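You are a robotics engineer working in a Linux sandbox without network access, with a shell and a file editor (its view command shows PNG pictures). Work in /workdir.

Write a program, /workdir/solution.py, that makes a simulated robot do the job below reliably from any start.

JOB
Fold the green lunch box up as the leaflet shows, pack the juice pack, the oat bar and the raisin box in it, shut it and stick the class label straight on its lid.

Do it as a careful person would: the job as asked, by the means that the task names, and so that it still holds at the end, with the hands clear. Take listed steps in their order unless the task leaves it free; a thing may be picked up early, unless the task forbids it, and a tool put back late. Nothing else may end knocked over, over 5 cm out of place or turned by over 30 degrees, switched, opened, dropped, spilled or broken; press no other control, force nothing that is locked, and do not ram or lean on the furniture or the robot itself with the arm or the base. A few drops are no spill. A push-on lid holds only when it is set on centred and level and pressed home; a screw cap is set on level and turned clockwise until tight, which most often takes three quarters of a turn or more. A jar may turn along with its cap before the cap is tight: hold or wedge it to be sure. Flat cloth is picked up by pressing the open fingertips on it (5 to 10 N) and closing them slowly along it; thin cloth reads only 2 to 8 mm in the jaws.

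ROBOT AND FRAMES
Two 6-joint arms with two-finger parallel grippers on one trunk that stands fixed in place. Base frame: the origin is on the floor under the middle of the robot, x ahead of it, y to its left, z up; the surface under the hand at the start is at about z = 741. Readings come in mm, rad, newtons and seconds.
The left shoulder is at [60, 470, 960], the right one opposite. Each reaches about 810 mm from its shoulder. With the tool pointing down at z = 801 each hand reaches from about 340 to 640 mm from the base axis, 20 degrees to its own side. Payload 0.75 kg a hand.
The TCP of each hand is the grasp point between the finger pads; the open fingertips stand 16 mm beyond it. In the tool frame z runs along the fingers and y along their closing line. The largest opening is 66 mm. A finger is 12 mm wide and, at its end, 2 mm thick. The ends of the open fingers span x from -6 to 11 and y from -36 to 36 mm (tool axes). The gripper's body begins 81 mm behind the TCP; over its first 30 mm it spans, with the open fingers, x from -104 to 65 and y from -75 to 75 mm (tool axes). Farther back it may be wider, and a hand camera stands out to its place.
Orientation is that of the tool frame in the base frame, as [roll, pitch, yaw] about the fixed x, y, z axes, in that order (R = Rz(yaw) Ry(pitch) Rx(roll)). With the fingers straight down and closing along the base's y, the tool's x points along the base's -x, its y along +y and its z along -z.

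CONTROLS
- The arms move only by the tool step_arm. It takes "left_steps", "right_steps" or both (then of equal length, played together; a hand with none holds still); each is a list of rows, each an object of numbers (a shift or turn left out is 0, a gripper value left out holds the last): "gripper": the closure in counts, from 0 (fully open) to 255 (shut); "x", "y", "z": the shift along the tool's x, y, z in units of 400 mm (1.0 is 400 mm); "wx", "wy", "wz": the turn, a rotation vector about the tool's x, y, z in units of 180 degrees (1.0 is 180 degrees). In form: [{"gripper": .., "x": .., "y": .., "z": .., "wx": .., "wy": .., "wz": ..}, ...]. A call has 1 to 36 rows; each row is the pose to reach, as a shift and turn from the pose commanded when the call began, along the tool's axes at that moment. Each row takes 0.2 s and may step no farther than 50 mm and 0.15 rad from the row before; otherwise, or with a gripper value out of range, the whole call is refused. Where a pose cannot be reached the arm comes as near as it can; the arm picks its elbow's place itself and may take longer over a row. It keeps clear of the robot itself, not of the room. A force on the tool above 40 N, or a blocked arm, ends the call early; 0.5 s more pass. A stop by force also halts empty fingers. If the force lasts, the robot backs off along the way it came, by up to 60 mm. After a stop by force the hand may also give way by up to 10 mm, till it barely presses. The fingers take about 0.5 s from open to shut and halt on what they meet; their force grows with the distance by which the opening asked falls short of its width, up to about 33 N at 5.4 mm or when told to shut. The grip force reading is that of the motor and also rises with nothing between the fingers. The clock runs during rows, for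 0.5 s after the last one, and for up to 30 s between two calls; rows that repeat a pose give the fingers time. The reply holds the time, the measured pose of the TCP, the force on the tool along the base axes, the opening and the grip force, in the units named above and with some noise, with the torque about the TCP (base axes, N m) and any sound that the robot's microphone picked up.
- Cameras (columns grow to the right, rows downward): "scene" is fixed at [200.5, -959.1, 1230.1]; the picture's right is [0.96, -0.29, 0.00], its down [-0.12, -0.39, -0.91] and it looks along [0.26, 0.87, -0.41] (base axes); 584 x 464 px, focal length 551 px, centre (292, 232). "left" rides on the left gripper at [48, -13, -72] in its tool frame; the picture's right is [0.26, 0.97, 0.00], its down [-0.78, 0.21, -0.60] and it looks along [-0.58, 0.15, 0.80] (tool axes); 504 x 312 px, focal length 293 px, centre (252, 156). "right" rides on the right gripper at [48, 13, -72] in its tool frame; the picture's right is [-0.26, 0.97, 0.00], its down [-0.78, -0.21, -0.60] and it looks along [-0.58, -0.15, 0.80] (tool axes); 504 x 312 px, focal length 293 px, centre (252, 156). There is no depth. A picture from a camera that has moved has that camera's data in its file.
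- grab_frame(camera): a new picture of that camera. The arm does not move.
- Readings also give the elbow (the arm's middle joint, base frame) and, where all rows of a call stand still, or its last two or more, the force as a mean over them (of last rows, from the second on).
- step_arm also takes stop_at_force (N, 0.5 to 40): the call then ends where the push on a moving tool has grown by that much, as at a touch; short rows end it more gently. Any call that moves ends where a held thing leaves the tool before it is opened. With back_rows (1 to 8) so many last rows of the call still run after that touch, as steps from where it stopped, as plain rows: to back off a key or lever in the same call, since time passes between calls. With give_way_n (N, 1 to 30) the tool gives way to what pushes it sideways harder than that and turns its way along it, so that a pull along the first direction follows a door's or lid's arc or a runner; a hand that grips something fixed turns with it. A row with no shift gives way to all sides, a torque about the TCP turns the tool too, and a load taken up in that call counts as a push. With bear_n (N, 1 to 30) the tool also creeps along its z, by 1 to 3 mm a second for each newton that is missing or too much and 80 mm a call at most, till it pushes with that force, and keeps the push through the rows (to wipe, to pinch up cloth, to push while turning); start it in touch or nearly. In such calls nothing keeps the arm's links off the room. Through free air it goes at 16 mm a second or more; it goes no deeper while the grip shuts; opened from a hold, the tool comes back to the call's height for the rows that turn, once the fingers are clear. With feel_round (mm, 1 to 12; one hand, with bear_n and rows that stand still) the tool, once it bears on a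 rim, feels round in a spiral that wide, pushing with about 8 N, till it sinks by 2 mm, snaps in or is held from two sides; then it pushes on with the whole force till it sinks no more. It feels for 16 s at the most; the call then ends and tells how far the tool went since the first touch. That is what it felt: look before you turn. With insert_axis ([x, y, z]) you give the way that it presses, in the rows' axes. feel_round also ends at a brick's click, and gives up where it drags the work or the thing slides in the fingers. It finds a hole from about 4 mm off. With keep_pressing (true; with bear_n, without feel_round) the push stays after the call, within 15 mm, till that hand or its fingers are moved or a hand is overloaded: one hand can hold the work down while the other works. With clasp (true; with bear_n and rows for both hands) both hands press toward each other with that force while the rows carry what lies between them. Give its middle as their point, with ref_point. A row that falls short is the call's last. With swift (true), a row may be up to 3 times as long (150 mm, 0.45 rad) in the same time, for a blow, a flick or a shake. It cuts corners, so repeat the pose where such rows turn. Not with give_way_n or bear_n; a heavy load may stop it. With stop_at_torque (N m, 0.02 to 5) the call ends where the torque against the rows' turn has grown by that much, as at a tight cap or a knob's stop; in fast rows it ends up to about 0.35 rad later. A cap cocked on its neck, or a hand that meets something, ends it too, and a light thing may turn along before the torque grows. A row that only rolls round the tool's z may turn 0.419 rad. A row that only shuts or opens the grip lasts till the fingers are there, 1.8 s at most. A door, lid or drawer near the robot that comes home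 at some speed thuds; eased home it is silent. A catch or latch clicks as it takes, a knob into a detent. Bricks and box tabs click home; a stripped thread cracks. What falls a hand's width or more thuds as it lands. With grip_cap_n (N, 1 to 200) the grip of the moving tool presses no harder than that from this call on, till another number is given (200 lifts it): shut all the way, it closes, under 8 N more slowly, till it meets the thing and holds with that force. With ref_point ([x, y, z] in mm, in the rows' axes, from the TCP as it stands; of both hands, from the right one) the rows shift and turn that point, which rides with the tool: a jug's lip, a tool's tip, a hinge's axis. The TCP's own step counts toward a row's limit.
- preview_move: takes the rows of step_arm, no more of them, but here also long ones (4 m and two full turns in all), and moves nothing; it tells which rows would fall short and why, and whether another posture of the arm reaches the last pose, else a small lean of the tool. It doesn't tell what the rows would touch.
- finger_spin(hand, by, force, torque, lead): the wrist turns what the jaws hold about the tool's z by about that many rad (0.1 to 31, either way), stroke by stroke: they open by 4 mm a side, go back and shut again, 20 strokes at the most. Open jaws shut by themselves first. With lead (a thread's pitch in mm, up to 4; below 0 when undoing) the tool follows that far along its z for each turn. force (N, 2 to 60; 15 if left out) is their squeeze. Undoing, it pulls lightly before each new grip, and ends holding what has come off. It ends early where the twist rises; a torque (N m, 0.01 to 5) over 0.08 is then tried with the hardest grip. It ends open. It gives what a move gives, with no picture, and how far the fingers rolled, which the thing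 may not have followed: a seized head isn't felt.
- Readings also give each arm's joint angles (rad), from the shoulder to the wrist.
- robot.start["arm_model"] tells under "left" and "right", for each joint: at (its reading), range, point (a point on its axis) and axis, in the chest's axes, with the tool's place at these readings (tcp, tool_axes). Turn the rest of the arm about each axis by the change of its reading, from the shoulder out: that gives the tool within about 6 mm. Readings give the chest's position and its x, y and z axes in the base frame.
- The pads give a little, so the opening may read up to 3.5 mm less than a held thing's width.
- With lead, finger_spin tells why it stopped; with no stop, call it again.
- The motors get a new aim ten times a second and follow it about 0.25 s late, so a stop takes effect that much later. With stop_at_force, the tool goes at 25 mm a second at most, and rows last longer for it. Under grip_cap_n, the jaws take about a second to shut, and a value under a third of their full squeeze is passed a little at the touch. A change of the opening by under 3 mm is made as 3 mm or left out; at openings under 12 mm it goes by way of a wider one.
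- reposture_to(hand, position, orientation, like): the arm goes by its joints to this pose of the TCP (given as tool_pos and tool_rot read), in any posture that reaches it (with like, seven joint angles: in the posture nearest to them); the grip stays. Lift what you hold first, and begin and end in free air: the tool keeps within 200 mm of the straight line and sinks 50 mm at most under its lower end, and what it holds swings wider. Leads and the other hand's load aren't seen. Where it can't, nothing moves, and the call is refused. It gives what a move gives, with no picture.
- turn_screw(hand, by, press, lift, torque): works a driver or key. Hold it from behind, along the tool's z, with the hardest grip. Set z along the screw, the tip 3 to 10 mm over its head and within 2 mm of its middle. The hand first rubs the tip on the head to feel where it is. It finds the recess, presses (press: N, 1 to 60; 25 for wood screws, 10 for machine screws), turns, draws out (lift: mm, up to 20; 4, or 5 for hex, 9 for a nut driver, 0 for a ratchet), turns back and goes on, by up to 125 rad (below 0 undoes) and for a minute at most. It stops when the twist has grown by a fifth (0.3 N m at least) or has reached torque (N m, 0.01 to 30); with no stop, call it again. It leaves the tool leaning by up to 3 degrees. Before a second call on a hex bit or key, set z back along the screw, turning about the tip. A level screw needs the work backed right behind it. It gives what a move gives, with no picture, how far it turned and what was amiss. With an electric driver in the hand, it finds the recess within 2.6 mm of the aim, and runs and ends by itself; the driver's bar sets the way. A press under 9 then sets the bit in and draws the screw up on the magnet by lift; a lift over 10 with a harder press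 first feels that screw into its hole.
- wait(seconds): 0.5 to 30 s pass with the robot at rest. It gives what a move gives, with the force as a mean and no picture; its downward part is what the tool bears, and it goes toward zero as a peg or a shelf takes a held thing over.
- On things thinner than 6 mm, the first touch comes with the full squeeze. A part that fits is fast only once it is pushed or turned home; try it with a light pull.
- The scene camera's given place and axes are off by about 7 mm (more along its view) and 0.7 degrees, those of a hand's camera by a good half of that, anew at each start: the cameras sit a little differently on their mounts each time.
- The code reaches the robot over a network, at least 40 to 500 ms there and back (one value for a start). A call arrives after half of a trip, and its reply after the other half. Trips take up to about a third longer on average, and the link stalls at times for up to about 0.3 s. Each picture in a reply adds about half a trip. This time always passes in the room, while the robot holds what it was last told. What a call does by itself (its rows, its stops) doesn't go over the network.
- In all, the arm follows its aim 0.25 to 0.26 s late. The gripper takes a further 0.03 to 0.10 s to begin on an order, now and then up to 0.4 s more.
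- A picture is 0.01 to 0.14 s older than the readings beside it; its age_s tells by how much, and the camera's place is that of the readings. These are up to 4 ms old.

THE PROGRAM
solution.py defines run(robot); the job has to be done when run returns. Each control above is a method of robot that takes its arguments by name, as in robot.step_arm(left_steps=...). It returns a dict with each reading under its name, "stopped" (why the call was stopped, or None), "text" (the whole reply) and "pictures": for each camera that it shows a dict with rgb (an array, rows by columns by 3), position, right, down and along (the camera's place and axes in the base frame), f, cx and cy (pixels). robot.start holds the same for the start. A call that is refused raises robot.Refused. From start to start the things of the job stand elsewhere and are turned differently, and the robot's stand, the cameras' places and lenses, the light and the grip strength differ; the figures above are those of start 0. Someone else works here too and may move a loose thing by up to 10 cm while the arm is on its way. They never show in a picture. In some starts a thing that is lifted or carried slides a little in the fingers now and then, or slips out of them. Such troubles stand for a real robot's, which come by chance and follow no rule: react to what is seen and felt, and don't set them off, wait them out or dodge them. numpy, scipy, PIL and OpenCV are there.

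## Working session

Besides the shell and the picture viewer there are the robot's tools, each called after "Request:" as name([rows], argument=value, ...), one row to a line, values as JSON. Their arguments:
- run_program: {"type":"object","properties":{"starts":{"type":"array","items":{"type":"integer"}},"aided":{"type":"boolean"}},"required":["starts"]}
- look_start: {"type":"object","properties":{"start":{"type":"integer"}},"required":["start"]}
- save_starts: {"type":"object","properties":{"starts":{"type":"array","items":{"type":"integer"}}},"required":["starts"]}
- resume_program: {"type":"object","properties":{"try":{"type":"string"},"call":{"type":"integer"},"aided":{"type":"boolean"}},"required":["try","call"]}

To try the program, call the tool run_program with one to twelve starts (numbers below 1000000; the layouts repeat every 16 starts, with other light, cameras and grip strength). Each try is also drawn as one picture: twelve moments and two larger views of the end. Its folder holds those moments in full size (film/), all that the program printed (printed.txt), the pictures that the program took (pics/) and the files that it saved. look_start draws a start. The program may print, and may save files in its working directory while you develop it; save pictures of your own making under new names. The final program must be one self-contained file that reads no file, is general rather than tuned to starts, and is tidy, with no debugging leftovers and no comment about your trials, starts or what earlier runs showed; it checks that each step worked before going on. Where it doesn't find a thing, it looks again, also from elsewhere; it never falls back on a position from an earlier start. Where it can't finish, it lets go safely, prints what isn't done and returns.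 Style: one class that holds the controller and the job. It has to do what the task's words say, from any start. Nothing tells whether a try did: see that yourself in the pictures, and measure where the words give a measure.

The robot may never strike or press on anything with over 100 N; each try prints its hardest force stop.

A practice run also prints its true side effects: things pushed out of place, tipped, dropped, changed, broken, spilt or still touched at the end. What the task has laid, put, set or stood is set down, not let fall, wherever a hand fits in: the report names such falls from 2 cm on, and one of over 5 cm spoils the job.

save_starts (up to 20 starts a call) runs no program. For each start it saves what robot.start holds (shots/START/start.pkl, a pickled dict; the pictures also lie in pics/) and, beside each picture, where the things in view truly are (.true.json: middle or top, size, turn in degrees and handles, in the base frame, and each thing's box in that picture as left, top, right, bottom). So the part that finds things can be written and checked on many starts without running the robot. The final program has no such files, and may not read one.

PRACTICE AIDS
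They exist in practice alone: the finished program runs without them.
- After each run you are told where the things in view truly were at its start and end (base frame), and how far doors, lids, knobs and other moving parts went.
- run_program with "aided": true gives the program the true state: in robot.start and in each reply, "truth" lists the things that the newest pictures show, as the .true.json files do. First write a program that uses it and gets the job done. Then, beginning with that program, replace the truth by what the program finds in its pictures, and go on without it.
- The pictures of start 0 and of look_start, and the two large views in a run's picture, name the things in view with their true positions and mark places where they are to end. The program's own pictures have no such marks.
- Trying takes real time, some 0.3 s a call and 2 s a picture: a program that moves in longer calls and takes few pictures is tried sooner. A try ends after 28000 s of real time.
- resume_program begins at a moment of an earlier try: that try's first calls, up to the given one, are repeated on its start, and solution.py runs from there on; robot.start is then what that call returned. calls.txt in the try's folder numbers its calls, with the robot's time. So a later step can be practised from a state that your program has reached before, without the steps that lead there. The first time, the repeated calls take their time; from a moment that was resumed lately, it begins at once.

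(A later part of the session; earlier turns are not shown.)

```bash
cd /workdir && cat dev/src/20_world.py dev/src/30_sight.py
```

```text
    # ---- The shapes of the robot, the box and the other things ----

    def build_robot(self):
        finger = np.vstack([corners((-2.4, 7.4), (0, 2), (16,)), corners((-26, 38), (5, 27), (-42, -70))])
        self.fingers = {side: solid(finger * vec(1, side, 1)) for side in (-1, 1)}
        self.gripper = [solid(corners((-22, 28), (-75, 75), (-100, -68))),
                        solid(corners((-40, 30), (-32, 32), (-200, -95))),
                        solid(np.array([(x, y, z) for y in (-24, 24) for x, z in
                                        ((-40, -136), (-40, -118), (-63, -96), (-105, -113), (-94, -138))], float))]
        self.lens = {hand: solid(corners((33, 65), (y - 14, y + 14), (-92, -64))) for hand, y in zip(HANDS, (-13, 13))}
        self.upper_arm = solid(corners((-65, 35), (-40, 40), (140, UPPER_ARM + 25)), 25)
        self.forearm = solid(corners((-28, 28), (-36, 36), (-FOREARM, 22)), 25)
        self.plate = solid(corners((-100, 172), (-592, 592), (790, 836)), 18)
        self.pedestal = solid(corners((-75, 75), (-75, 75), (-125, 20)), 25)

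    def build_blank(self):
        self.panels = {}
        for name, (parent, out, distance, half) in MIDDLE_PANELS.items():
            self.add_panel(name, parent, out, distance, half + [(-x, y) for x, y in half[::-1] if x])
        for side, sign in SIDES.items():
            for name, (parent, out, distance, outline) in SIDE_PANELS.items():
                parent = parent if parent in MIDDLE_PANELS else f'{side} {parent}'
                self.add_panel(f'{side} {name}', parent, sign * out, distance, [(sign * x, y) for x, y in outline[::sign]])
        for name, panel in self.panels.items():
            joined = [other for key, other in self.panels.items() if key == panel.parent or other.parent == name]
            panel.cut = np.array([all(cv2.pointPolygonTest(other.outline, tuple(point[:2]), False) < 0 for other in joined)
                                  for point in panel.rim + 2.5 * panel.outward])

    def add_panel(self, name, parent, out, distance, outline):
        flat = np.c_[outline, np.zeros(len(outline))]
        rim, outward = [], []
        for a, b in zip(flat, np.roll(flat, -1, axis=0)):
            for share in spread(0, 1, 5 / norm(b - a))[1:-1]:
                rim.append(a + share * (b - a))
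                outward.append(np.cross(unit(b - a), Z))
        index = CREASES.start + len(self.panels) - 1
        self.panels[name] = SimpleNamespace(
            parent=parent, index=index, chain=self.panels[parent].chain + [index] if parent else [],
            out=out, axis=np.cross(out, Z), pivot=out * distance + CARD / 2 * Z, length=(flat @ out).max() - distance,
            outline=np.float32(outline), rim=np.array(rim), outward=np.array(outward),
            body=solid(np.vstack([flat, flat + CARD * Z]), 10))

    def angle(self, name):
        return self.state[self.panels[name].index]

    def bent(self, angles):
        """The estimate with some creases at other angles."""
        state = self.state.copy()
        for name, angle in angles.items():
            state[self.panels[name].index] = angle
        return state

    def panel_poses(self, state=None):
        """For each panel, the pose that takes it from the flat blank to where it is."""
        state = self.state if state is None else state
        poses = {}
        for name, panel in self.panels.items():
            if panel.parent:
                poses[name] = poses[panel.parent] @ turn(panel.axis, state[panel.index], panel.pivot)
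            else:
                poses[name] = self.footing(state) @ turn(-X, state[TIPPED], self.panels['back'].pivot)
        return poses

    def footing(self, state=None):
        """The box frame as it is with the floor on the table."""
        state = self.state if state is None else state
        return shift(state[:3]) @ turn(Z, state[YAW])

    def box_bodies(self, state=None, without=()):
        return [(self.panels[name].body, pose) for name, pose in self.panel_poses(state).items() if name not in without]

    def hand_bodies(self, hand, tool):
        return [(body, tool) for body in [self.lens[hand]] + self.gripper]

    def finger_bodies(self, tool, opening):
        return [(body, tool @ shift(side * opening / 2 * Y)) for side, body in self.fingers.items()]

    def arm_bodies(self, hand, q, opening=None):
        """The lens, the gripper and the arm, and with an opening the fingers and their load too."""
        _, upper, _, rolled, _, tool = self.links(hand, q)
        bodies = self.hand_bodies(hand, tool) + [(self.forearm, rolled), (self.upper_arm, upper)]
        if opening is not None:
            bodies += self.finger_bodies(tool, opening) + [(body, tool @ pose) for body, pose in self.load if hand == self.hand]
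        return bodies

    def room_bodies(self, without=()):
        """The robot's stand and all things but the box."""
        return [(self.plate, np.eye(4))] + [(thing.body, thing.pose) for name, thing in self.things.items() if name not in without]

    @staticmethod
    def cloud(bodies):
        return np.vstack([np.zeros((0, 3))] + [apply(pose, body.cloud) for body, pose in bodies])

    @staticmethod
    def gap(bodies, points, enough=30.0):
        """The least distance, up to enough, from the points to the bodies; below zero inside them."""
        for body, pose in bodies:
            local = (points - pose[:3, 3]) @ pose[:3, :3]
            near = local[((local > body.corners.min(0) - abs(enough)) & (local < body.corners.max(0) + abs(enough))).all(1)]
            if len(near):
                enough = min(enough, (near @ body.planes[:, :3].T + body.planes[:, 3]).max(1).min())
        return enough

    @staticmethod
    def hidden(eye, points, bodies, margin=0.0):
        """Which of the points lie behind one of the bodies, grown by a margin."""
        result = np.zeros(len(points), bool)
        for body, pose in bodies:
            normals = body.planes[:, :3] @ pose[:3, :3].T
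            height = (normals @ (eye - pose[:3, 3]) + body.planes[:, 3] - margin)[:, None]
            rate = normals @ (points - eye).T
            crossing = -height / np.where(rate == 0, 1e-9, rate)
            enter = np.where(rate < 0, crossing, 0).max(0, initial=0)
            result |= enter < np.where(rate >= 0, crossing, 1).min(0, initial=1)
        return result

    # ---- Seeing: one Kalman estimate of the box, the joint offsets and the cameras' mounts ----

    def snap(self, camera):
        return self.prepare(camera, self.robot.grab_frame(camera=camera)['pictures'][camera])

    def prepare(self, camera, picture):
        """A picture with its colours balanced, and what is needed to draw the scene into it."""
        rgb = cv2.GaussianBlur(np.float32(picture['rgb']), (0, 0), 0.7)
        grey = rgb[(rgb.min(2) > 50) & (rgb.max(2) < 245) & (rgb[..., 1] < 1.12 * rgb[..., 0]) & (rgb.min(2) > 0.6 * rgb.max(2))]
        if len(grey) > 10000:
            self.casts[camera].append(np.median(grey / grey[:, 1:2], axis=0))
        rgb /= np.median(self.casts[camera] or [np.ones(3)], axis=0)
        red, green, blue = np.moveaxis(rgb, 2, 0)
        excess = np.minimum(green - red, 3 * (green - blue))
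        card = np.clip((excess / (green + 8) - 0.06) / 0.28, 0, 1)
        mount = frame(np.array(picture['position'], float), np.array(picture['along']), np.array(picture['down']))
        joints = {hand: self.read_joints(hand) for hand in HANDS}
        if camera in HANDS:
            mount = inv(self.forward(camera, joints[camera])) @ mount
        return SimpleNamespace(
            camera=camera, rgb=rgb, excess=excess, card=card, mount=mount, joints=joints, jitter=np.zeros(6),
            vote=(2 * card - 1) * np.clip((rgb.max(2) - 30) / 25, 0, 1), focal=picture['f'],
            centre=vec(picture['cx'], picture['cy']) - 0.5, widths={hand: self.reply[hand + '_gripper_width'] for hand in HANDS})

    def eye(self, view, state=None):
        """The camera's true pose and focal length."""
        errors = (self.state if state is None else state)[BLOCK[view.camera]:][:13]
        mount = errors[6:12] + view.jitter
        pose = view.mount @ shift(mount[3:]) @ turn(mount[:3])
        if view.camera in HANDS:
            pose = self.forward(view.camera, view.joints[view.camera] + np.radians(errors[:6])) @ pose
        return pose, view.focal * (1 + errors[12] / 100)

    def project(self, view, points, state=None):
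        pose, focal = self.eye(view, state)
        local = (points - pose[:3, 3]) @ pose[:3, :3]
        return view.centre + focal * local[..., :2] / np.maximum(local[..., 2:], 1.0)

    def on_level(self, view, pixels, height):
        """The points at this height that the pixels show."""
        pose, focal = self.eye(view)
        rays = np.insert((pixels - view.centre) / focal, 2, 1, axis=-1) @ pose[:3, :3].T
        return pose[:3, 3] + rays * (height - pose[2, 3]) / np.minimum(rays[..., 2:], -1e-3)

    @staticmethod
    def sample(image, pixels):
        pixels = np.float32(pixels)
        return cv2.remap(image, pixels[..., 0], pixels[..., 1], cv2.INTER_LINEAR)

    @staticmethod
    def in_picture(view, pixels, border=4):
        return ((pixels > border) & (pixels < np.array(view.card.shape[::-1]) - 1 - border)).all(-1)

    def screened(self, view, points, state=None, without=()):
        """Which points the robot or the other things may hide in this view."""
        state = self.state if state is None else state
        eye = self.eye(view, state)[0][:3, 3]
        result = self.hidden(eye, points, self.room_bodies(without), 4)
        for hand in HANDS:
            q = view.joints[hand] + np.radians(state[BLOCK[hand]:][:6])
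            bodies = self.arm_bodies(hand, q, view.widths[hand])
            if hand == view.camera:
                result |= self.hidden(eye, points, bodies[6:], 2.5)
            else:
                result |= self.hidden(eye, points, bodies + [(self.pedestal, shift(SHOULDER[hand]))], 8)
        return result

    def edges(self, view, state, names):
        """Points on those rims of the panels' green faces that stand out, with their pixels and normals in the picture."""
        eye = self.eye(view, state)[0][:3, 3]
        poses = self.panel_poses(state)
        parts = []
        for name in names:
            panel, pose = self.panels[name], poses[name]
            inside = apply(inv(pose), eye)[2] > CARD / 2
            used = panel.cut | (not inside and abs(state[panel.index]) > 45) & (panel.outward @ panel.out < -0.99)
            outward = panel.outward[used] @ pose[:3, :3].T
            moved_by = np.zeros((used.sum(), STATES))
            moved_by[:, list(range(CREASES.start)) + panel.chain] = 1
            near, far = (apply(pose, panel.rim[used] + face * CARD * Z) for face in (inside, not inside))
            parts.append((near, far, outward, np.cross(outward, pose[:3, 2]), moved_by))
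        points, far, outward, along, moved_by = (np.vstack(part) for part in zip(*parts))
        pixels, behind, inner, ahead = self.project(view, np.array([points, far, points - 25 * outward, points + along]), state)
        normals = unit(ahead - pixels)[:, ::-1] * (1, -1)
        depth = ((pixels - inner) * normals).sum(1)
        normals *= np.sign(depth)[:, None]
        distinct = self.sample(self.silhouette(view, state), (pixels + 3.5 * normals)[None])[0] == 0
        distinct |= ((behind - pixels) * normals).sum(1) > 1.2
        kept = np.flatnonzero(distinct & self.in_picture(view, pixels) & (np.abs(depth) > 3) & (norm(points - eye, axis=1) > 45))
        both = np.vstack([points[kept], points[kept] - outward[kept] * 75 / np.abs(depth[kept, None])])
        covered = self.hidden(eye, both + 0.5 * unit(eye - both), self.box_bodies(state)).reshape(2, -1).any(0)
        kept = kept[~covered & ~self.screened(view, points[kept], state)]
        weights = np.minimum(1, norm(ahead - pixels, axis=1))
        return points[kept], pixels[kept], normals[kept], weights[kept], moved_by[kept]

    def silhouette(self, view, state):
        mask = np.zeros(view.card.shape, np.uint8)
        for body, pose in self.box_bodies(state):
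            pixels = np.clip(self.project(view, apply(pose, body.corners), state), -4000, 4000)
            cv2.fillConvexPoly(mask, cv2.convexHull(np.int32(np.round(4 * pixels))), 1, shift=2)
        return mask

    def match(self, view, pixels, normals, scale):
        """How far along each normal the green ends, and how clearly."""
        steps = np.arange(-8, 9)
        lines = pixels[:, None] + scale * steps[:, None] * normals[:, None]
        card = self.sample(view.card, lines)
        drop = (card[:, :-3] + card[:, 1:-2] - card[:, 2:-1] - card[:, 3:]) / 2 * self.in_picture(view, lines[:, 3:], 0)
        places = steps[1:-2] + 0.5
        if scale > 1:
            drop *= self.sample(view.vote, lines)[:, 3:] < -0.5
        best = (drop / (1 + (places / 5) ** 2)).argmax(1)
        offsets = places[best]
        if scale == 1:
            fall = np.maximum(-np.diff(self.sample(view.excess, lines)), 1e-3) ** 2
            fall *= np.abs(steps[1:] - 0.5 - offsets[:, None]) <= 2
            offsets = (fall * (steps[1:] - 0.5)).sum(1) / fall.sum(1)
        return scale * offsets, drop[np.arange(len(best)), best]

    def twists(self, view, state):
        """For each entry of the estimate and of the view's jitter, the motion (turn, shift) that it stands for."""
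        twists = np.zeros((STATES + 6, 6))

        def about(axis, point):
            return np.radians(np.r_[axis, np.cross(point, axis)])

        twists[:3, 3:] = np.eye(3)
        twists[YAW] = about(Z, state[:3])
        for name, pose in self.panel_poses(state).items():
            panel, way = (self.panels['back'], -1) if name == 'floor' else (self.panels[name], 1)
            twists[self.panels[name].index] = about(way * pose[:3, :3] @ panel.axis, apply(pose, panel.pivot))
        first, pose = BLOCK[view.camera], self.eye(view, state)[0]
        if view.camera in HANDS:
            links = self.links(view.camera, view.joints[view.camera] + np.radians(state[first:first + 6]))
            twists[first:first + 6] = [about(link[:3, axis], link[:3, 3]) for link, axis in zip(links, JOINT_AXES)]
        twists[first + 6:first + 9] = [about(axis, pose[:3, 3]) for axis in pose[:3, :3].T]
        twists[first + 9:first + 12, 3:] = pose[:3, :3].T
        twists[STATES:] = twists[first + 6:first + 12]
        return twists

    def residuals(self, view, state, names, scale):
        """The misfit of the box's edges in pixels, their weights, and how the estimate moves them."""
        points, pixels, normals, weights, moved_by = self.edges(view, state, names)
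        if not len(points):
            return np.zeros(0), np.zeros(0), np.zeros((0, STATES + 6))
        offsets, clearness = self.match(view, pixels, normals, scale)
        weights = weights * (clearness > (0.5 if scale > 1 else 0.2))
        if scale > 1:
            weights *= self.sample(self.silhouette(view, state), (pixels + (8 + scale) * normals)[None])[0] == 0
        pose, focal = self.eye(view, state)
        slant = ((pixels - view.centre) * normals).sum(1)
        pull = np.c_[focal * normals, -slant] @ pose[:3, :3].T / ((points - pose[:3, 3]) @ pose[:3, 2])[:, None]
        moved_by[:, CREASES.stop:] = -1
        slopes = np.c_[np.cross(points, pull), pull] @ self.twists(view, state).T * np.c_[moved_by, -np.ones((len(points), 6))]
        slopes[:, BLOCK[view.camera] + 12] = slant / 100
        return offsets, weights, slopes

    def fit(self, views, state, scales, names):
        """Refines a guess against the views, from coarse to fine, held by what was known before."""
        size = STATES + 6 * len(views)
        known = np.diag(np.r_[np.zeros(STATES), np.tile([0.08] * 3 + [0.4] * 3, len(views)) ** -2.0])
        known[:STATES, :STATES] = inv(self.covariance)
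        before, guess = (np.r_[values, np.zeros(size - STATES)] for values in (self.state, state))
        for scale in scales:
            parts = []
            for i, view in enumerate(views):
                own = STATES + 6 * i + np.arange(6)
                view.jitter = guess[own]
                offsets, weights, slopes = self.residuals(view, guess[:STATES], names, scale)
                wide = np.zeros((len(offsets), size))
                wide[:, np.r_[:STATES, own]] = slopes
                parts.append((offsets, weights, wide))
            offsets, weights, slopes = (np.concatenate(part) for part in zip(*parts))
            step = np.zeros(size)
            for tolerance in (4, 2, 1, 1):
                trust = weights / (1 + ((offsets - slopes @ step) / (tolerance * scale)) ** 2) ** 2 / (1.5 * scale) ** 2
                information = known + slopes.T * trust @ slopes
                step = np.linalg.solve(information, slopes.T @ (trust * offsets) + known @ (before - guess))
            guess = guess + step
        return guess[:STATES], inv(information)[:STATES, :STATES]

    def agreement(self, view, state, names, tolerance=2.5):
        """The length of rim that should show, and how much of it does."""
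        _, pixels, normals, weights, _ = self.edges(view, state, names)
        if not len(pixels):
            return np.zeros(2)
        offsets, clearness = self.match(view, pixels, normals, 1)
        weights = weights * (self.sample(view.rgb, (pixels - 3 * normals)[None])[0].max(1) > 35)
        return vec(weights.sum(), weights @ (np.clip(clearness / 0.25, 0, 1) * np.exp(-0.5 * (offsets / tolerance) ** 2)))

    def likeness(self, views, state):
        """How well a guess explains the views, by area and by edges."""
        return sum((view.vote * self.silhouette(view, state)).sum() + self.agreement(view, state, self.panels) @ (-25, 60)
                   for view in views)

    def search(self, views, state, reach, yaws):
        """The place on the table, within reach of the guess, where the box covers most green."""
        state = state.copy()
        points = apply(inv(self.footing(state)), self.cloud(self.box_bodies(state)))
        points = points[self.random.choice(len(points), 300, replace=False)]
        for span, turns in ((reach, yaws), (reach / 8, np.arange(-8, 9, 2))):
            places = state[:3] + corners(*[np.linspace(-span, span, 25)] * 2, (0,))
            turns = state[YAW] + turns
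            scores = np.array([sum(self.sample(view.vote, self.project(view, places[:, None] + apply(turn(Z, yaw), points))).sum(1)
                                   for view in views) for yaw in turns])
            i, j = np.unravel_index(scores.argmax(), scores.shape)
            state[:3], state[YAW] = places[j], turns[i]
        return state

    def direction(self, *names):
        """The change of the estimate in which these creases move together."""
        return np.eye(STATES)[[self.panels[name].index for name in names]].sum(0)

    def loosen(self, slide=6.0, bend=2.0):
        """Allows for what a touch may have done to the box."""
        doubt = np.zeros(STATES)
        doubt[[BOX_X, BOX_Y, YAW]] = slide, slide, slide / 2
        doubt[TIPPED:CREASES.stop] = np.where(np.abs(self.state[TIPPED:CREASES.stop]) > 4, bend, bend / 2)
        self.covariance += np.diag(doubt ** 2)

    def observe(self, views, doubts=(), scales=(5, 2.5, 1, 1)):
        """Updates the estimate from the views. A doubt is (names of creases, lowest, highest angle) to scan over."""
        moving = {self.panels[name].index for names, _, _ in doubts for name in names}
        steady = [name for name, panel in self.panels.items() if not moving & set(panel.chain)]
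        for names, _, _ in doubts:
            self.covariance += 20 ** 2 * np.outer(self.direction(*names), self.direction(*names))
        for lost in (False, True):
            state = self.state
            if lost:
                self.loosen(slide=40)
                state = self.search(views, state, 130, np.arange(-40, 41, 8))
            if doubts:
                state = self.fit(views, state, scales[:-1], steady)[0]
            for names, low, high in list(doubts) * min(len(doubts), 2):
                change = self.direction(*names)
                guesses = [state + change * (angle - state[self.panels[names[0]].index]) for angle in spread(low, high, 3 / len(names))]
                state = max(guesses, key=lambda guess: self.likeness(views, guess))
            state, covariance = self.fit(views, state, scales, self.panels)
            expected, found = sum(self.agreement(view, state, self.panels) for view in views)
            self.quality = (expected, found)
            if found > max(0.6 * expected, 15):
                self.state, self.covariance = state, covariance
                return True
        return False
```

```bash
cd /workdir && cat dev/src/40_plan.py dev/src/50_survey.py
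```

```text
    # ---- Planning ----

    def obstacles(self, hand, without=(), other_posture=None):
        """Points on everything but the box and this arm."""
        other = HANDS[hand == 'left']
        other_arm = self.arm_bodies(other, self.posture(other) if other_posture is None else other_posture, OPEN)
        return self.cloud(self.room_bodies(without) + other_arm + [(self.pedestal, shift(SHOULDER[hand]))])

    def clearance(self, hand, q, opening, points):
        """How far the arm, with what it carries, keeps from the points, the table and itself."""
        bodies = self.arm_bodies(hand, q, opening)
        lowest = min(apply(pose, body.corners)[:, 2].min() for body, pose in bodies)
        return min(lowest - self.state[TABLE], self.gap(bodies, points), self.gap(bodies[4:6], self.cloud(bodies[3:4])) + 5)

    def joint_rows(self, hand, start, goal):
        """Postures from start to goal, near enough to each other to be rows."""
        poses = [self.forward(hand, q) for q in np.linspace(start, goal, 9)]
        need = max(max(norm(b[:3, 3] - a[:3, 3]) / 34, norm(turn_between(a, b)) / 6.2) for a, b in zip(poses, poses[1:]))
        return np.linspace(start, goal, int(max(8 * need, np.abs(goal - start).max() / 0.25)) + 2)[1:]

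    def route(self, hand, goal, opening):
        """A clear way to a posture, through raised postures if need be."""
        start = self.aim[hand] + self.offsets(hand)
        points = np.vstack([self.obstacles(hand), self.cloud(self.box_bodies())])
        ends = [self.clearance(hand, q, opening, points) - 2 for q in (start, goal)]
        for attempt in range(60):
            vias = [q - min(0.15 * attempt, 0.6) * vec(0, 1, 0, 0, 0, 0) + (attempt > 4) * self.random.normal(0, 0.2, 6)
                    for q in (start, goal)]
            if attempt > 4:
                vias = [q + (via - q) * self.random.uniform(0.3, 1.3) for q, via in zip((start, goal), vias)]
            stops = [start] + [np.clip(via, JOINT_LOW, JOINT_HIGH) for via in vias if attempt] + [goal]
            qs = np.vstack([self.joint_rows(hand, a, b) for a, b in zip(stops, stops[1:])])
            if all(self.clearance(hand, qs[i], opening, points) > min(18, ends[0] + 3 * i, ends[1] + 3 * max(len(qs) - 2 - i, 0))
                   for i in self.random.permutation(len(qs))):
                return qs
        raise Setback('there is no clear way for the arm')

    def travel(self, hand, goal, opening=OPEN):
        """Takes a hand to a true posture and makes it the working hand."""
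        if hand != self.hand:
            self.park(self.hand)
        opening = self.opening[hand] if self.load else opening
        qs = self.route(hand, goal, opening) - self.offsets(hand)
        self.hand = hand
        self.drive(hand, qs, [opening] * len(qs))
        if hand in self.adrift or np.abs(self.read_joints(hand) - qs[-1]).max() > 0.2:
            self.reposture(hand, qs[-1])

    def park(self, hand):
        if np.abs(self.posture(hand) - PARKED).max() > 0.15:
            self.hand = hand
            self.travel(hand, PARKED, OPEN)

    def look(self, target, toward=Z, distance=210.0, insist=4.0, hand=None, roll=None):
        """A hand camera's picture of the target, from as near to the given side as is handy."""
        hand = hand or self.hand
        sides = [unit(toward)] + [vec(cos(a) * cos(e), sin(a) * cos(e), sin(e)) for e in (78, 60, 42) for a in range(0, 360, 30)]
        cameras = np.array([frame(target + distance * side, -side, vec(1, 0.1, 0.01)) @ turn(Z, spin)
                            for side in sides for spin in range(0, 360, 30)])
        qs = self.inverse(hand, cameras @ inv(MOUNT[hand]), 1)
        cost = norm(qs - self.posture(hand), axis=1) + insist * norm(cameras[:, :3, 2] + unit(toward), axis=1)
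        if roll is not None:
            cost += 2 * np.abs(qs[:, 5] - roll)
        points = np.vstack([self.obstacles(hand), self.cloud(self.box_bodies())])
        for i in np.argsort(cost):
            if self.joint_room(qs[i:i + 1]) > 0 and self.clearance(hand, qs[i], OPEN, points) > 22:
                self.travel(hand, qs[i], OPEN)
                return self.snap(hand)
        raise Setback('there is no place to look from')

    @staticmethod
    def at_tip(pose, opening, finger=0):
        """The waypoint that puts the tip of a finger (-1 or 1), or the point between the tips, at a pose."""
        return pose @ shift(-TIP - finger * opening / 2 * Y), opening

    def stroke_is_clear(self, hand, qs, openings, things, panels):
        """The whole hand keeps off the things; all but the fingers keeps off the table and these panels."""
        return all(self.gap(self.arm_bodies(hand, qs[i], openings[i]), things) > 7 and self.clearance(hand, qs[i], None, panels) > 0.5
                   for i in self.random.permutation(len(qs)))

    def review(self, doubts=(), slide=6.0):
        """Looks what a stroke has done to the box, from more sides if the first look leaves it in doubt."""
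        self.loosen(slide)
        views = [self.snap('scene'), self.snap(self.hand)]
        for attempt in range(4):
            if self.observe(views, doubts):
                return
            toward = apply(turn(Z, self.state[YAW] + 50 * (-1) ** attempt), vec(0, -0.5, 1))
            hand_view = self.look(apply(self.footing(), vec(0, 20, 30)), toward, 260)
            views = [self.snap('scene'), hand_view]
        raise Setback('the box cannot be made out')

    def course(self, legs):
        """The poses and openings of a whole stroke, in coarse steps."""
        waypoints = sum(legs.values(), [])
        return self.rows(waypoints[:1] + waypoints, swing=12)

    def placed(self, place):
        """The estimate with the box at another place (x, y, yaw)."""
        state = self.state.copy()
        state[PLACE] = place
        return state

    def choose(self, stroke, margin=0.0):
        """The stroke with a hand, a first posture and a variant that make it; None if there are none."""
        if self.overlap(self.footing()[None], stroke.support)[0] < -10 or self.gap(self.room_bodies(), apply(self.footing(), stroke.swept)) < 4:
            return None
        panels = self.cloud(self.box_bodies(without=stroke.moving))
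        options = []
        for rank, variant in enumerate(stroke.variants):
            poses, openings = self.course(stroke.plan(**variant))
            for hand, bend in itertools.product(self.hands_for(stroke), (1, -1)):
                qs = self.inverse(hand, poses, bend)
                room = self.joint_room(qs)
                if room > margin:
                    cost = 0.2 * rank / len(stroke.variants) - min(room, 0.25) + 0.01 * norm(qs[0] - self.posture(hand))
                    options.append((cost, hand, qs, openings, variant))
        for _, hand, qs, openings, variant in sorted(options, key=lambda option: option[0]):
            if self.stroke_is_clear(hand, qs, openings, self.obstacles(hand, stroke.touching, PARKED), panels):
                return stroke, hand, qs[0], variant
        return None

    def perform(self, *strokes, may_shift=True):
        """Makes one of the strokes, once the hand has seen from close by that its subject is still there."""
        for _ in range(5):
            stroke, hand, q, variant = self.get_ready(strokes, may_shift)
            planned, opening = stroke.plan(**variant)['enter'][0]
            self.travel(hand, q, opening)
            if self.recheck(stroke.subject):
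                legs = stroke.plan(**variant)
                if norm(legs['enter'][0][0][:3, 3] - planned[:3, 3]) < 15:
                    self.tries[stroke.name] += 1
                    return stroke.act(legs, **variant)
        raise Setback(f'nothing stays in sight to {strokes[0].name}')

    def overlap(self, poses, points):
        """For each pose of the points, how far they lie within the part of the table that is known."""
        moved = poses[:, :2] @ np.insert(points, 3, 1, axis=1).T
        return -(self.table[:, :2] @ moved + self.table[:, 2:]).max((1, 2))

    def room_map(self, without=()):
        """Gives a function that tells for many moves of some points roughly how far they keep from the things."""
        corner, free = vec(-400, -800, self.state[TABLE] - 4), np.ones((180, 250, 40), bool)

        def cells(moves, points):
            moved = np.float32(moves[:, :3] / 8) @ np.float32(np.insert(points, 3, 1, axis=1).T)
            return tuple(np.clip(np.int32(moved[:, i] - corner[i] / 8), 0, size - 1) for i, size in enumerate(free.shape))

        stand = [(self.pedestal, shift(shoulder)) for shoulder in SHOULDER.values()]
        free[cells(np.eye(4)[None], self.cloud(self.room_bodies(without) + stand))] = False
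        distance = 8 * distance_transform_edt(free)
        return lambda moves, points: distance[cells(moves, points)].min(1)

    def scope(self, stroke, moves, distance, only=None):
        """For each way to make a stroke (or only one leg): its joint room and first posture after each move of the box."""
        panels = self.cloud(self.box_bodies(without=stroke.moving))
        supported = (self.overlap(moves @ self.footing(), stroke.support) > 0) & (distance(moves @ self.footing(), stroke.swept) > 14)
        for variant, hand in itertools.product(stroke.variants, self.hands_for(stroke)):
            poses, openings = self.course({name: leg for name, leg in stroke.plan(**variant).items() if only in (None, name)})
            bodies = [body for pose in poses for body in self.hand_bodies(hand, pose)]
            clear = min(self.gap(bodies, panels, 2), self.cloud(bodies)[:, 2].min() - self.state[TABLE]) > 1
            bodies += [body for waypoint in zip(poses, openings) for body in self.finger_bodies(*waypoint)]
            swept = thinned(self.cloud(bodies), 22)
            for bend in (1, -1):
                first = self.inverse(hand, moves @ poses[0], bend)
                room = self.joint_room(first[:, None]) * supported * clear
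                for some in poses[::5] + [np.array(poses)]:
                    room[room > 0] = self.joint_room(self.inverse(hand, moves[room > 0, None] @ some, bend))
                room[room > 0] *= distance(moves[room > 0], swept) > 18
                yield room, first

    def make_way(self, strokes):
        """Slides the box toward the nearest place where one of the strokes can be made, as far as one grip goes."""
        state, distance = self.state, self.room_map()
        cells = corners(range(29), range(29), range(36))
        places = state[PLACE] + (cells - (14, 14, 0)) * (20, 20, 10)
        moves = standing(places, state[TABLE]) @ inv(self.footing())
        leeway = np.minimum(distance(moves, thinned(self.cloud(self.box_bodies()), 18)),
                            self.overlap(moves @ self.footing(), self.panels['floor'].body.corners) + 30)
        here = (cells == (14, 14, 0)).all(1)
        free = leeway >= min(leeway[here][0], 15)
        cells, places, moves, here, cramp = cells[free], places[free], moves[free], here[free], np.maximum(40 - leeway[free], 0)
        graph, layers = self.slide_graph(cells, moves, cramp, distance)
        count, (cost, previous) = len(cells), csgraph.dijkstra(graph, True, here.argmax(), True)
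        rooms = np.array([np.max([room for room, _ in self.scope(stroke, moves, distance)], 0) for stroke in strokes]).clip(0, 0.25)
        cost = np.where((rooms.max(0) > 0.05) & ~here, cost[:count] + 5 * cramp - 1500 * rooms.sum(0), np.inf)
        for _ in range(25):
            path = [cost.argmin()]
            if np.isinf(cost[path[0]]):
                break
            self.state = self.placed(places[path[0]])
            possible = any(self.choose(stroke, 0.04) for stroke in strokes)
            self.state = state
            cost[np.abs(cells - cells[path[0]]).max(1) <= 1] = np.inf
            while previous[path[0]] >= 0:
                path.insert(0, previous[path[0]])
            held = np.array(list(itertools.takewhile(lambda node: node >= count, path[1:])))
            slide = layers[held[0] // count](places[held % count])
            if possible and self.choose(slide):
                return self.perform(slide, may_shift=False)
        raise Setback(f'there is no room to {strokes[0].name}')

    def expect(self, angles, spread=40, slide=12):
        """Looks how near some creases have come to the angles that a stroke should have left them at."""
        self.state = self.bent(angles)
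        self.review([([name], 0, angle + spread) for name, angle in angles.items()], slide)

    def slide_graph(self, cells, moves, cramp, distance):
        """The efforts of sliding the box between cells: one layer of nodes for the box let go, and one for each grip on it."""
        pairs = cKDTree(cells, boxsize=(99, 99, 36)).query_pairs(1.8, output_type='ndarray')
        a, b = np.vstack([pairs, pairs[:, ::-1]]).T
        effort = norm(wrap(cells[a] - cells[b], 36), axis=1) * (10 + cramp[a] + cramp[b])
        layers, links = [None], []
        for way in (self.sliding, self.dragging):
            stroke = way(self.state[PLACE][None])
            for (start, _), (room, posture) in zip(self.scope(stroke, moves, distance), self.scope(stroke, moves, distance, 'leave')):
                taken, held, base = np.flatnonzero(start > 0.03), np.flatnonzero(room > 0.03), len(layers) * len(cells)
                follows = (np.minimum(room[a], room[b]) > 0.03) & (np.abs(posture[a] - posture[b]).max(1) < 0.5)
                follows &= (cells[a, 2] == cells[b, 2]) | (way == self.sliding)
                links += [np.c_[a + base, b + base, effort][follows], np.c_[taken, taken + base, 400 - 200 * start[taken]],
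                          np.c_[held + base, held, np.ones(len(held))]]
                layers.append(way)
        *ends, efforts = np.vstack(links).T
        return csr_matrix((efforts, np.int32(ends)), [len(layers) * len(cells)] * 2), layers

    def hands_for(self, stroke):
        return [hand for hand in self.workers if hand in stroke.hands]

    def get_ready(self, strokes, may_shift=True):
        """Chooses the first of the strokes that is within reach, sliding the box till there is one."""
        for _ in range(8):
            choice = next(filter(None, map(self.choose, strokes)), None)
            if choice:
                return choice
            if not may_shift:
                break
            self.make_way(strokes)
        raise Setback(f'the hand cannot get there to {strokes[0].name}')

    def recheck(self, subject):
        """Looks whether the box or another thing is still there; if not, finds it anew and returns False."""
        if subject:
            seen = self.find(self.snap(self.hand), subject, np.r_[self.things[subject].pose[:2, 3], self.state[TABLE]], 50)
        else:
            self.loosen(1.0, 0.5)
            seen = self.observe([self.snap('scene'), self.snap(self.hand)], scales=(2.5, 1, 1))
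        if not seen:
            self.seek(subject) if subject else self.review()
        return seen

    # ---- Finding the things ----

    def wake(self):
        """Raises both hands; this also tells exactly what pose they are commanded to."""
        for hand in HANDS:
            self.reposture(hand, self.read_joints(hand) - vec(0, 0.15, 0, 0, 0, 0))

    def find_blank(self):
        view = self.snap('scene')
        for blob in self.blobs(view, view.vote > 0, self.state[TABLE])[:3]:
            self.state[:3] = blob.place
            self.state = self.search([view], self.state, 200, np.arange(0, 360, 10))
            if self.observe([view]):
                return True
        return False

    def calibrate(self, hand):
        """Looks at the blank from many postures, which shows the arm's joint offsets."""
        home = bearing(SHOULDER[hand] - self.state[:3])
        for spot, side, rise, distance, roll in (((0, 50), 0, 65, 330, 0), ((-120, 0), 70, 45, 200, -1.2), ((-90, 140), 160, 65, 180, -2.6),
                                                 ((110, 110), 0, 80, 170, -2.6), ((130, -50), -90, 45, 180, 0), ((-110, -80), -70, 45, 170, 1.4),
                                                 ((120, 60), 90, 70, 170, 2.6), ((-120, 70), 0, 50, 170, 1.2)):
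            toward = vec(cos(home + side) * cos(rise), sin(home + side) * cos(rise), sin(rise))
            with contextlib.suppress(Setback):
                view = self.look(apply(self.footing(), vec(*spot, 0)), toward, distance, hand=hand, roll=roll)
                self.observe([view], scales=(8, 5, 2.5, 1, 1))

    def coverage(self, view, sums, points, poses):
        """For each pose of the points, the votes within their outline; sums holds the votes added up along each row."""
        pixels = np.float32(self.project(view, points @ poses[:, :3, :3].transpose(0, 2, 1) + poses[:, None, :3, 3]) + (0.5, 1))
        top, bottom = np.clip([pixels[..., 1].min(1), pixels[..., 1].max(1)], 0, len(sums) - 1)
        rows = np.linspace(top, bottom, 129)[1::2]
        (x0, y0), (x1, y1) = (pixels[:, ends].T[:, :, None] for ends in np.triu_indices(len(points), 1))
        share = (rows - y0) / np.where(y0 == y1, 1e-6, y1 - y0)
        columns, crossed = np.clip(x0 + share * (x1 - x0), 0, sums.shape[1] - 1), np.abs(share - 0.5) <= 0.5
        right = columns.max(0, where=crossed, initial=0)
        left = np.minimum(columns.min(0, where=crossed, initial=np.inf), right)
        return (self.sample(sums, np.dstack([right, rows])) - self.sample(sums, np.dstack([left, rows]))).mean(0) * (bottom - top)

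    def locate(self, clues, guess, spans):
        """The level pose near a guess (x, y, yaw, z) that covers most votes, and their sum. A clue is (view, votes, points)."""
        clues = [(view, np.cumsum(np.pad(np.float32(votes), 1), axis=1), points) for view, votes, points in clues]
        best = np.array([guess], float)
        for count, narrowing in [(1200, 1)] + [(200, 0.25 * 0.7 ** i) for i in range(12)]:
            trials = best[self.random.integers(len(best), size=count)] + narrowing * self.random.uniform(-1, 1, (count, 4)) * spans
            poses = standing(trials, trials[:, 3])
            scores = sum(self.coverage(*clue, poses) for clue in clues)
            best = trials[np.argsort(-scores)[:20]]
        return poses[scores.argmax()], scores.max()

    def blobs(self, view, mask, height):
        """The patches of a mask that lie near the robot if they are at this height: place, area and pixels, the largest first."""
        _, marks, sizes, middles = cv2.connectedComponentsWithStats(np.uint8(mask))
        found = []
        for i in 1 + np.flatnonzero(sizes[1:, 4] > 8):
            place, right, below = self.on_level(view, middles[i] + [(0, 0), (1, 0), (0, 1)], height)
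            if min(norm(place - shoulder) for shoulder in SHOULDER.values()) < 900:
                found.append(SimpleNamespace(place=place, area=sizes[i, 4] * norm(np.cross(right - place, below - place)), mask=marks == i))
        return sorted(found, key=lambda blob: -blob.area)

    def in_sight(self, view, height, without=()):
        """The pixels in which nothing known hides this level."""
        rows, columns = view.card.shape
        pixels = np.dstack(np.meshgrid(np.arange(1.5, columns, 4), np.arange(1.5, rows, 4)))
        points = self.on_level(view, pixels, height).reshape(-1, 3)
        covered = self.screened(view, points, without=without) | self.hidden(self.eye(view)[0][:3, 3], points, self.box_bodies(), 3)
        return cv2.resize(np.uint8(covered.reshape(pixels.shape[:2])), (columns, rows), interpolation=cv2.INTER_NEAREST) == 0

    @staticmethod
    def standing_out(image, size):
        """Votes for what is brighter than its surroundings."""
        level = np.log(image + 10)
        return np.clip((level - cv2.GaussianBlur(level, (0, 0), size)) / 0.15, -1, 1)

    def find_leaflet(self, view):
        """Seeks a large bright board with green pictures on it."""
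        paper, seen = self.wiped(view.rgb.mean(2), 31), self.in_sight(view, self.state[TABLE], self.things)
        pictures = view.card * seen * (paper > np.percentile(paper, 70))
        if (pictures > 0.2).sum() < 100:
            return False
        level = np.median(paper[pictures > 0.2])
        votes = self.standing_out(paper, 6) + 3 * pictures + np.clip(4 * (paper / level - 0.8), -1, 0) - 0.05
        clues = [(view, np.where(seen, votes, -0.2), LEAFLET)]
        pose, _ = max((self.locate(clues, (*(self.state[:2] + polar(350, a)), a, self.state[TABLE]), (130, 130, 45, 0))
                       for a in range(-120, 121, 30)), key=lambda fit: fit[1])
        self.things['leaflet'] = SimpleNamespace(body=solid(np.vstack([LEAFLET - 8 * X, LEAFLET * (1.2, 1, 0)]) * (1, 1.05, 1), 14), pose=pose)
        return True

    def find_food(self, view, name, near, reach):
        """Fits a piece of food to the picture, lying on the level of near and within reach of it."""
        size = FOOD[name][0]
        place, votes, count = self.food_clue(view, name, near + size[2] / 2 * Z, reach)
        body = corners(*np.outer(size, (-0.5, 0.5)))
        yaw = bearing(self.things[name].pose[:, 0]) if name in self.things else 0
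        pose, score = self.locate([(view, votes, body)], (*place[:2], yaw, place[2]), (35, 35, 90, 0))
        area = cv2.contourArea(cv2.convexHull(np.float32(self.project(view, apply(pose, body)))))
        self.quality = score / max(area, count)
        if score < 0.45 * max(area, count):
            return False
        self.things[name] = SimpleNamespace(body=solid(body), pose=pose)
        return True

    def label_clues(self, view, place):
        size = max(5 * self.scale_at(view, place), 3)
        return [(view, self.standing_out(self.wiped(view.rgb[..., 1], size), 1.3 * size), LABEL), (view, view.vote, HEADER)]

    def find_label(self, view):
        """Seeks a small green patch beside a white one on something black."""
        height = self.state[TABLE] - FEEDER[0, 2]
        grey, fits = view.rgb.mean(2), []
        seen = cv2.erode(np.uint8(self.in_sight(view, self.state[TABLE], ['feeder'])), np.ones((5, 5))) > 0
        for blob in self.blobs(view, (view.card > 0.25) & (grey > 30) & seen, height):
            if 300 < blob.area < 5000:
                pose, score = self.locate(self.label_clues(view, blob.place), (*blob.place[:2], 0, height), (35, 35, 180, 0))
                white, black = (np.percentile(self.sample(grey, self.project(view, apply(pose, spots))[None]), 70)
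                                for spots in (corners(range(-24, 25, 8), range(-32, 9, 8), (0,)), corners((-46, 46), range(0, 81, 10), (0,))))
                if black and white > max(2.2 * black, 50):
                    fits.append((white / black, pose))
        if fits:
            self.things['feeder'] = SimpleNamespace(body=solid(np.vstack([FEEDER, LABEL])), pose=max(fits, key=lambda fit: fit[0])[1])
        return bool(fits)

    def spot(self, view, image, near, reach, size):
        """The place on the level of near, and within reach of it, where a patch of this size stands out most in the image."""
        steps = np.arange(-reach, reach, 4)
        places = near + corners(steps, steps, (0,))
        plan = self.sample(np.float32(image), self.project(view, places).reshape(len(steps), -1, 2))
        return places[(cv2.GaussianBlur(plan, (0, 0), size / 12) - 1.3 * cv2.GaussianBlur(plan, (0, 0), size / 3)).argmax()]

    def food_clue(self, view, name, near, reach):
        """The place where the colour of a piece of food shows best, the votes for it there, and how many are in favour."""
        size, hue = FOOD[name]
        tint, strength, brightness = np.moveaxis(cv2.cvtColor(np.float32(view.rgb), cv2.COLOR_RGB2HSV), 2, 0)
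        seen = self.in_sight(view, near[2], self.things)
        colour = seen * strength * brightness / (brightness + 25) * np.exp(-(wrap(tint - hue) / 26) ** 4)
        place = self.spot(view, colour ** 2, near, reach, size[1])
        colour *= self.filled(view, self.project(view, place + corners((-75, 75), (-75, 75), (-20, 20))))
        patch = self.wiped(np.uint8(colour > max(0.5 * cv2.blur(colour, (3, 3)).max(), 0.2)), 40 * self.scale_at(view, place))
        outlines = cv2.findContours(patch, cv2.RETR_EXTERNAL, cv2.CHAIN_APPROX_SIMPLE)[0]
        if outlines:
            least = 0.15 * max(map(cv2.contourArea, outlines))
            patch = self.filled(view, np.vstack([outline for outline in outlines if cv2.contourArea(outline) >= least]))
        return place, np.where(patch, 1, -0.6 * seen), patch.sum()

    @staticmethod
    def wiped(image, size):
        """The image with dark print up to this size wiped off it."""
        return cv2.morphologyEx(image, cv2.MORPH_CLOSE, cv2.getStructuringElement(cv2.MORPH_ELLIPSE, [int(size / 2) * 2 + 1] * 2))

    def scale_at(self, view, place):
        """Pixels to the millimetre."""
        pose, focal = self.eye(view)
        return focal / norm(place - pose[:3, 3])

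    @staticmethod
    def filled(view, pixels):
        """The mask of the pixels' convex hull."""
        return cv2.fillConvexPoly(np.zeros(view.card.shape, np.uint8), cv2.convexHull(np.int32(np.clip(pixels, -4000, 4000))), 1)

    @staticmethod
    def nearest_hand(place):
        return min(HANDS, key=lambda hand: norm(place - SHOULDER[hand]))

    def find(self, view, name, near, reach):
        return self.find_food(view, name, near, reach) if name in FOOD else self.find_label(view)

    def seek(self, name):
        """Looks for a thing with a hand camera: where the scene camera shows it, else all round the box."""
        self.things.pop(name, None)
        places = [self.state[:2] + polar(400, a) for a in (90, -90, 45, -45, 135, -135, 0)]
        if self.find(self.snap('scene'), name, self.state[:3], 650):
            places.insert(0, self.things.pop(name).pose[:2, 3])
        for place in places:
            place = np.r_[place, self.state[TABLE]]
            with contextlib.suppress(Setback):
                if self.find(self.look(place + 40 * Z, Z, 290, hand=self.nearest_hand(place)), name, place, 250):
                    return
        raise Setback(f'the {name} is not to be seen')

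    def survey(self):
        """Finds all things, and takes the table to be the area that they span."""
        self.wake()
        self.find_blank()
        self.find_leaflet(self.snap('scene'))
        for hand in HANDS:
            self.park(hand)
        if not (self.find_blank() or self.find_blank()):
            raise Setback('the blank is not to be seen')
        self.find_leaflet(self.snap('scene'))
        self.seek('feeder')
        view = self.snap('scene')
        for name in FOOD:
            self.find_food(view, name, self.state[:3], 650)
        self.workers = [hand for hand in HANDS if norm(self.state[:3] - SHOULDER[hand]) < 830]
        for hand in self.workers:
            self.calibrate(hand)
        self.find_leaflet(self.snap('scene'))
        for name in list(FOOD) + ['feeder']:
            self.seek(name)
        points = np.vstack([apply(pose, body.corners) for body, pose in self.room_bodies()[1:] + self.box_bodies()[:1]])
        self.table = ConvexHull(points[:, :2]).equations - (0, 0, 25)
```

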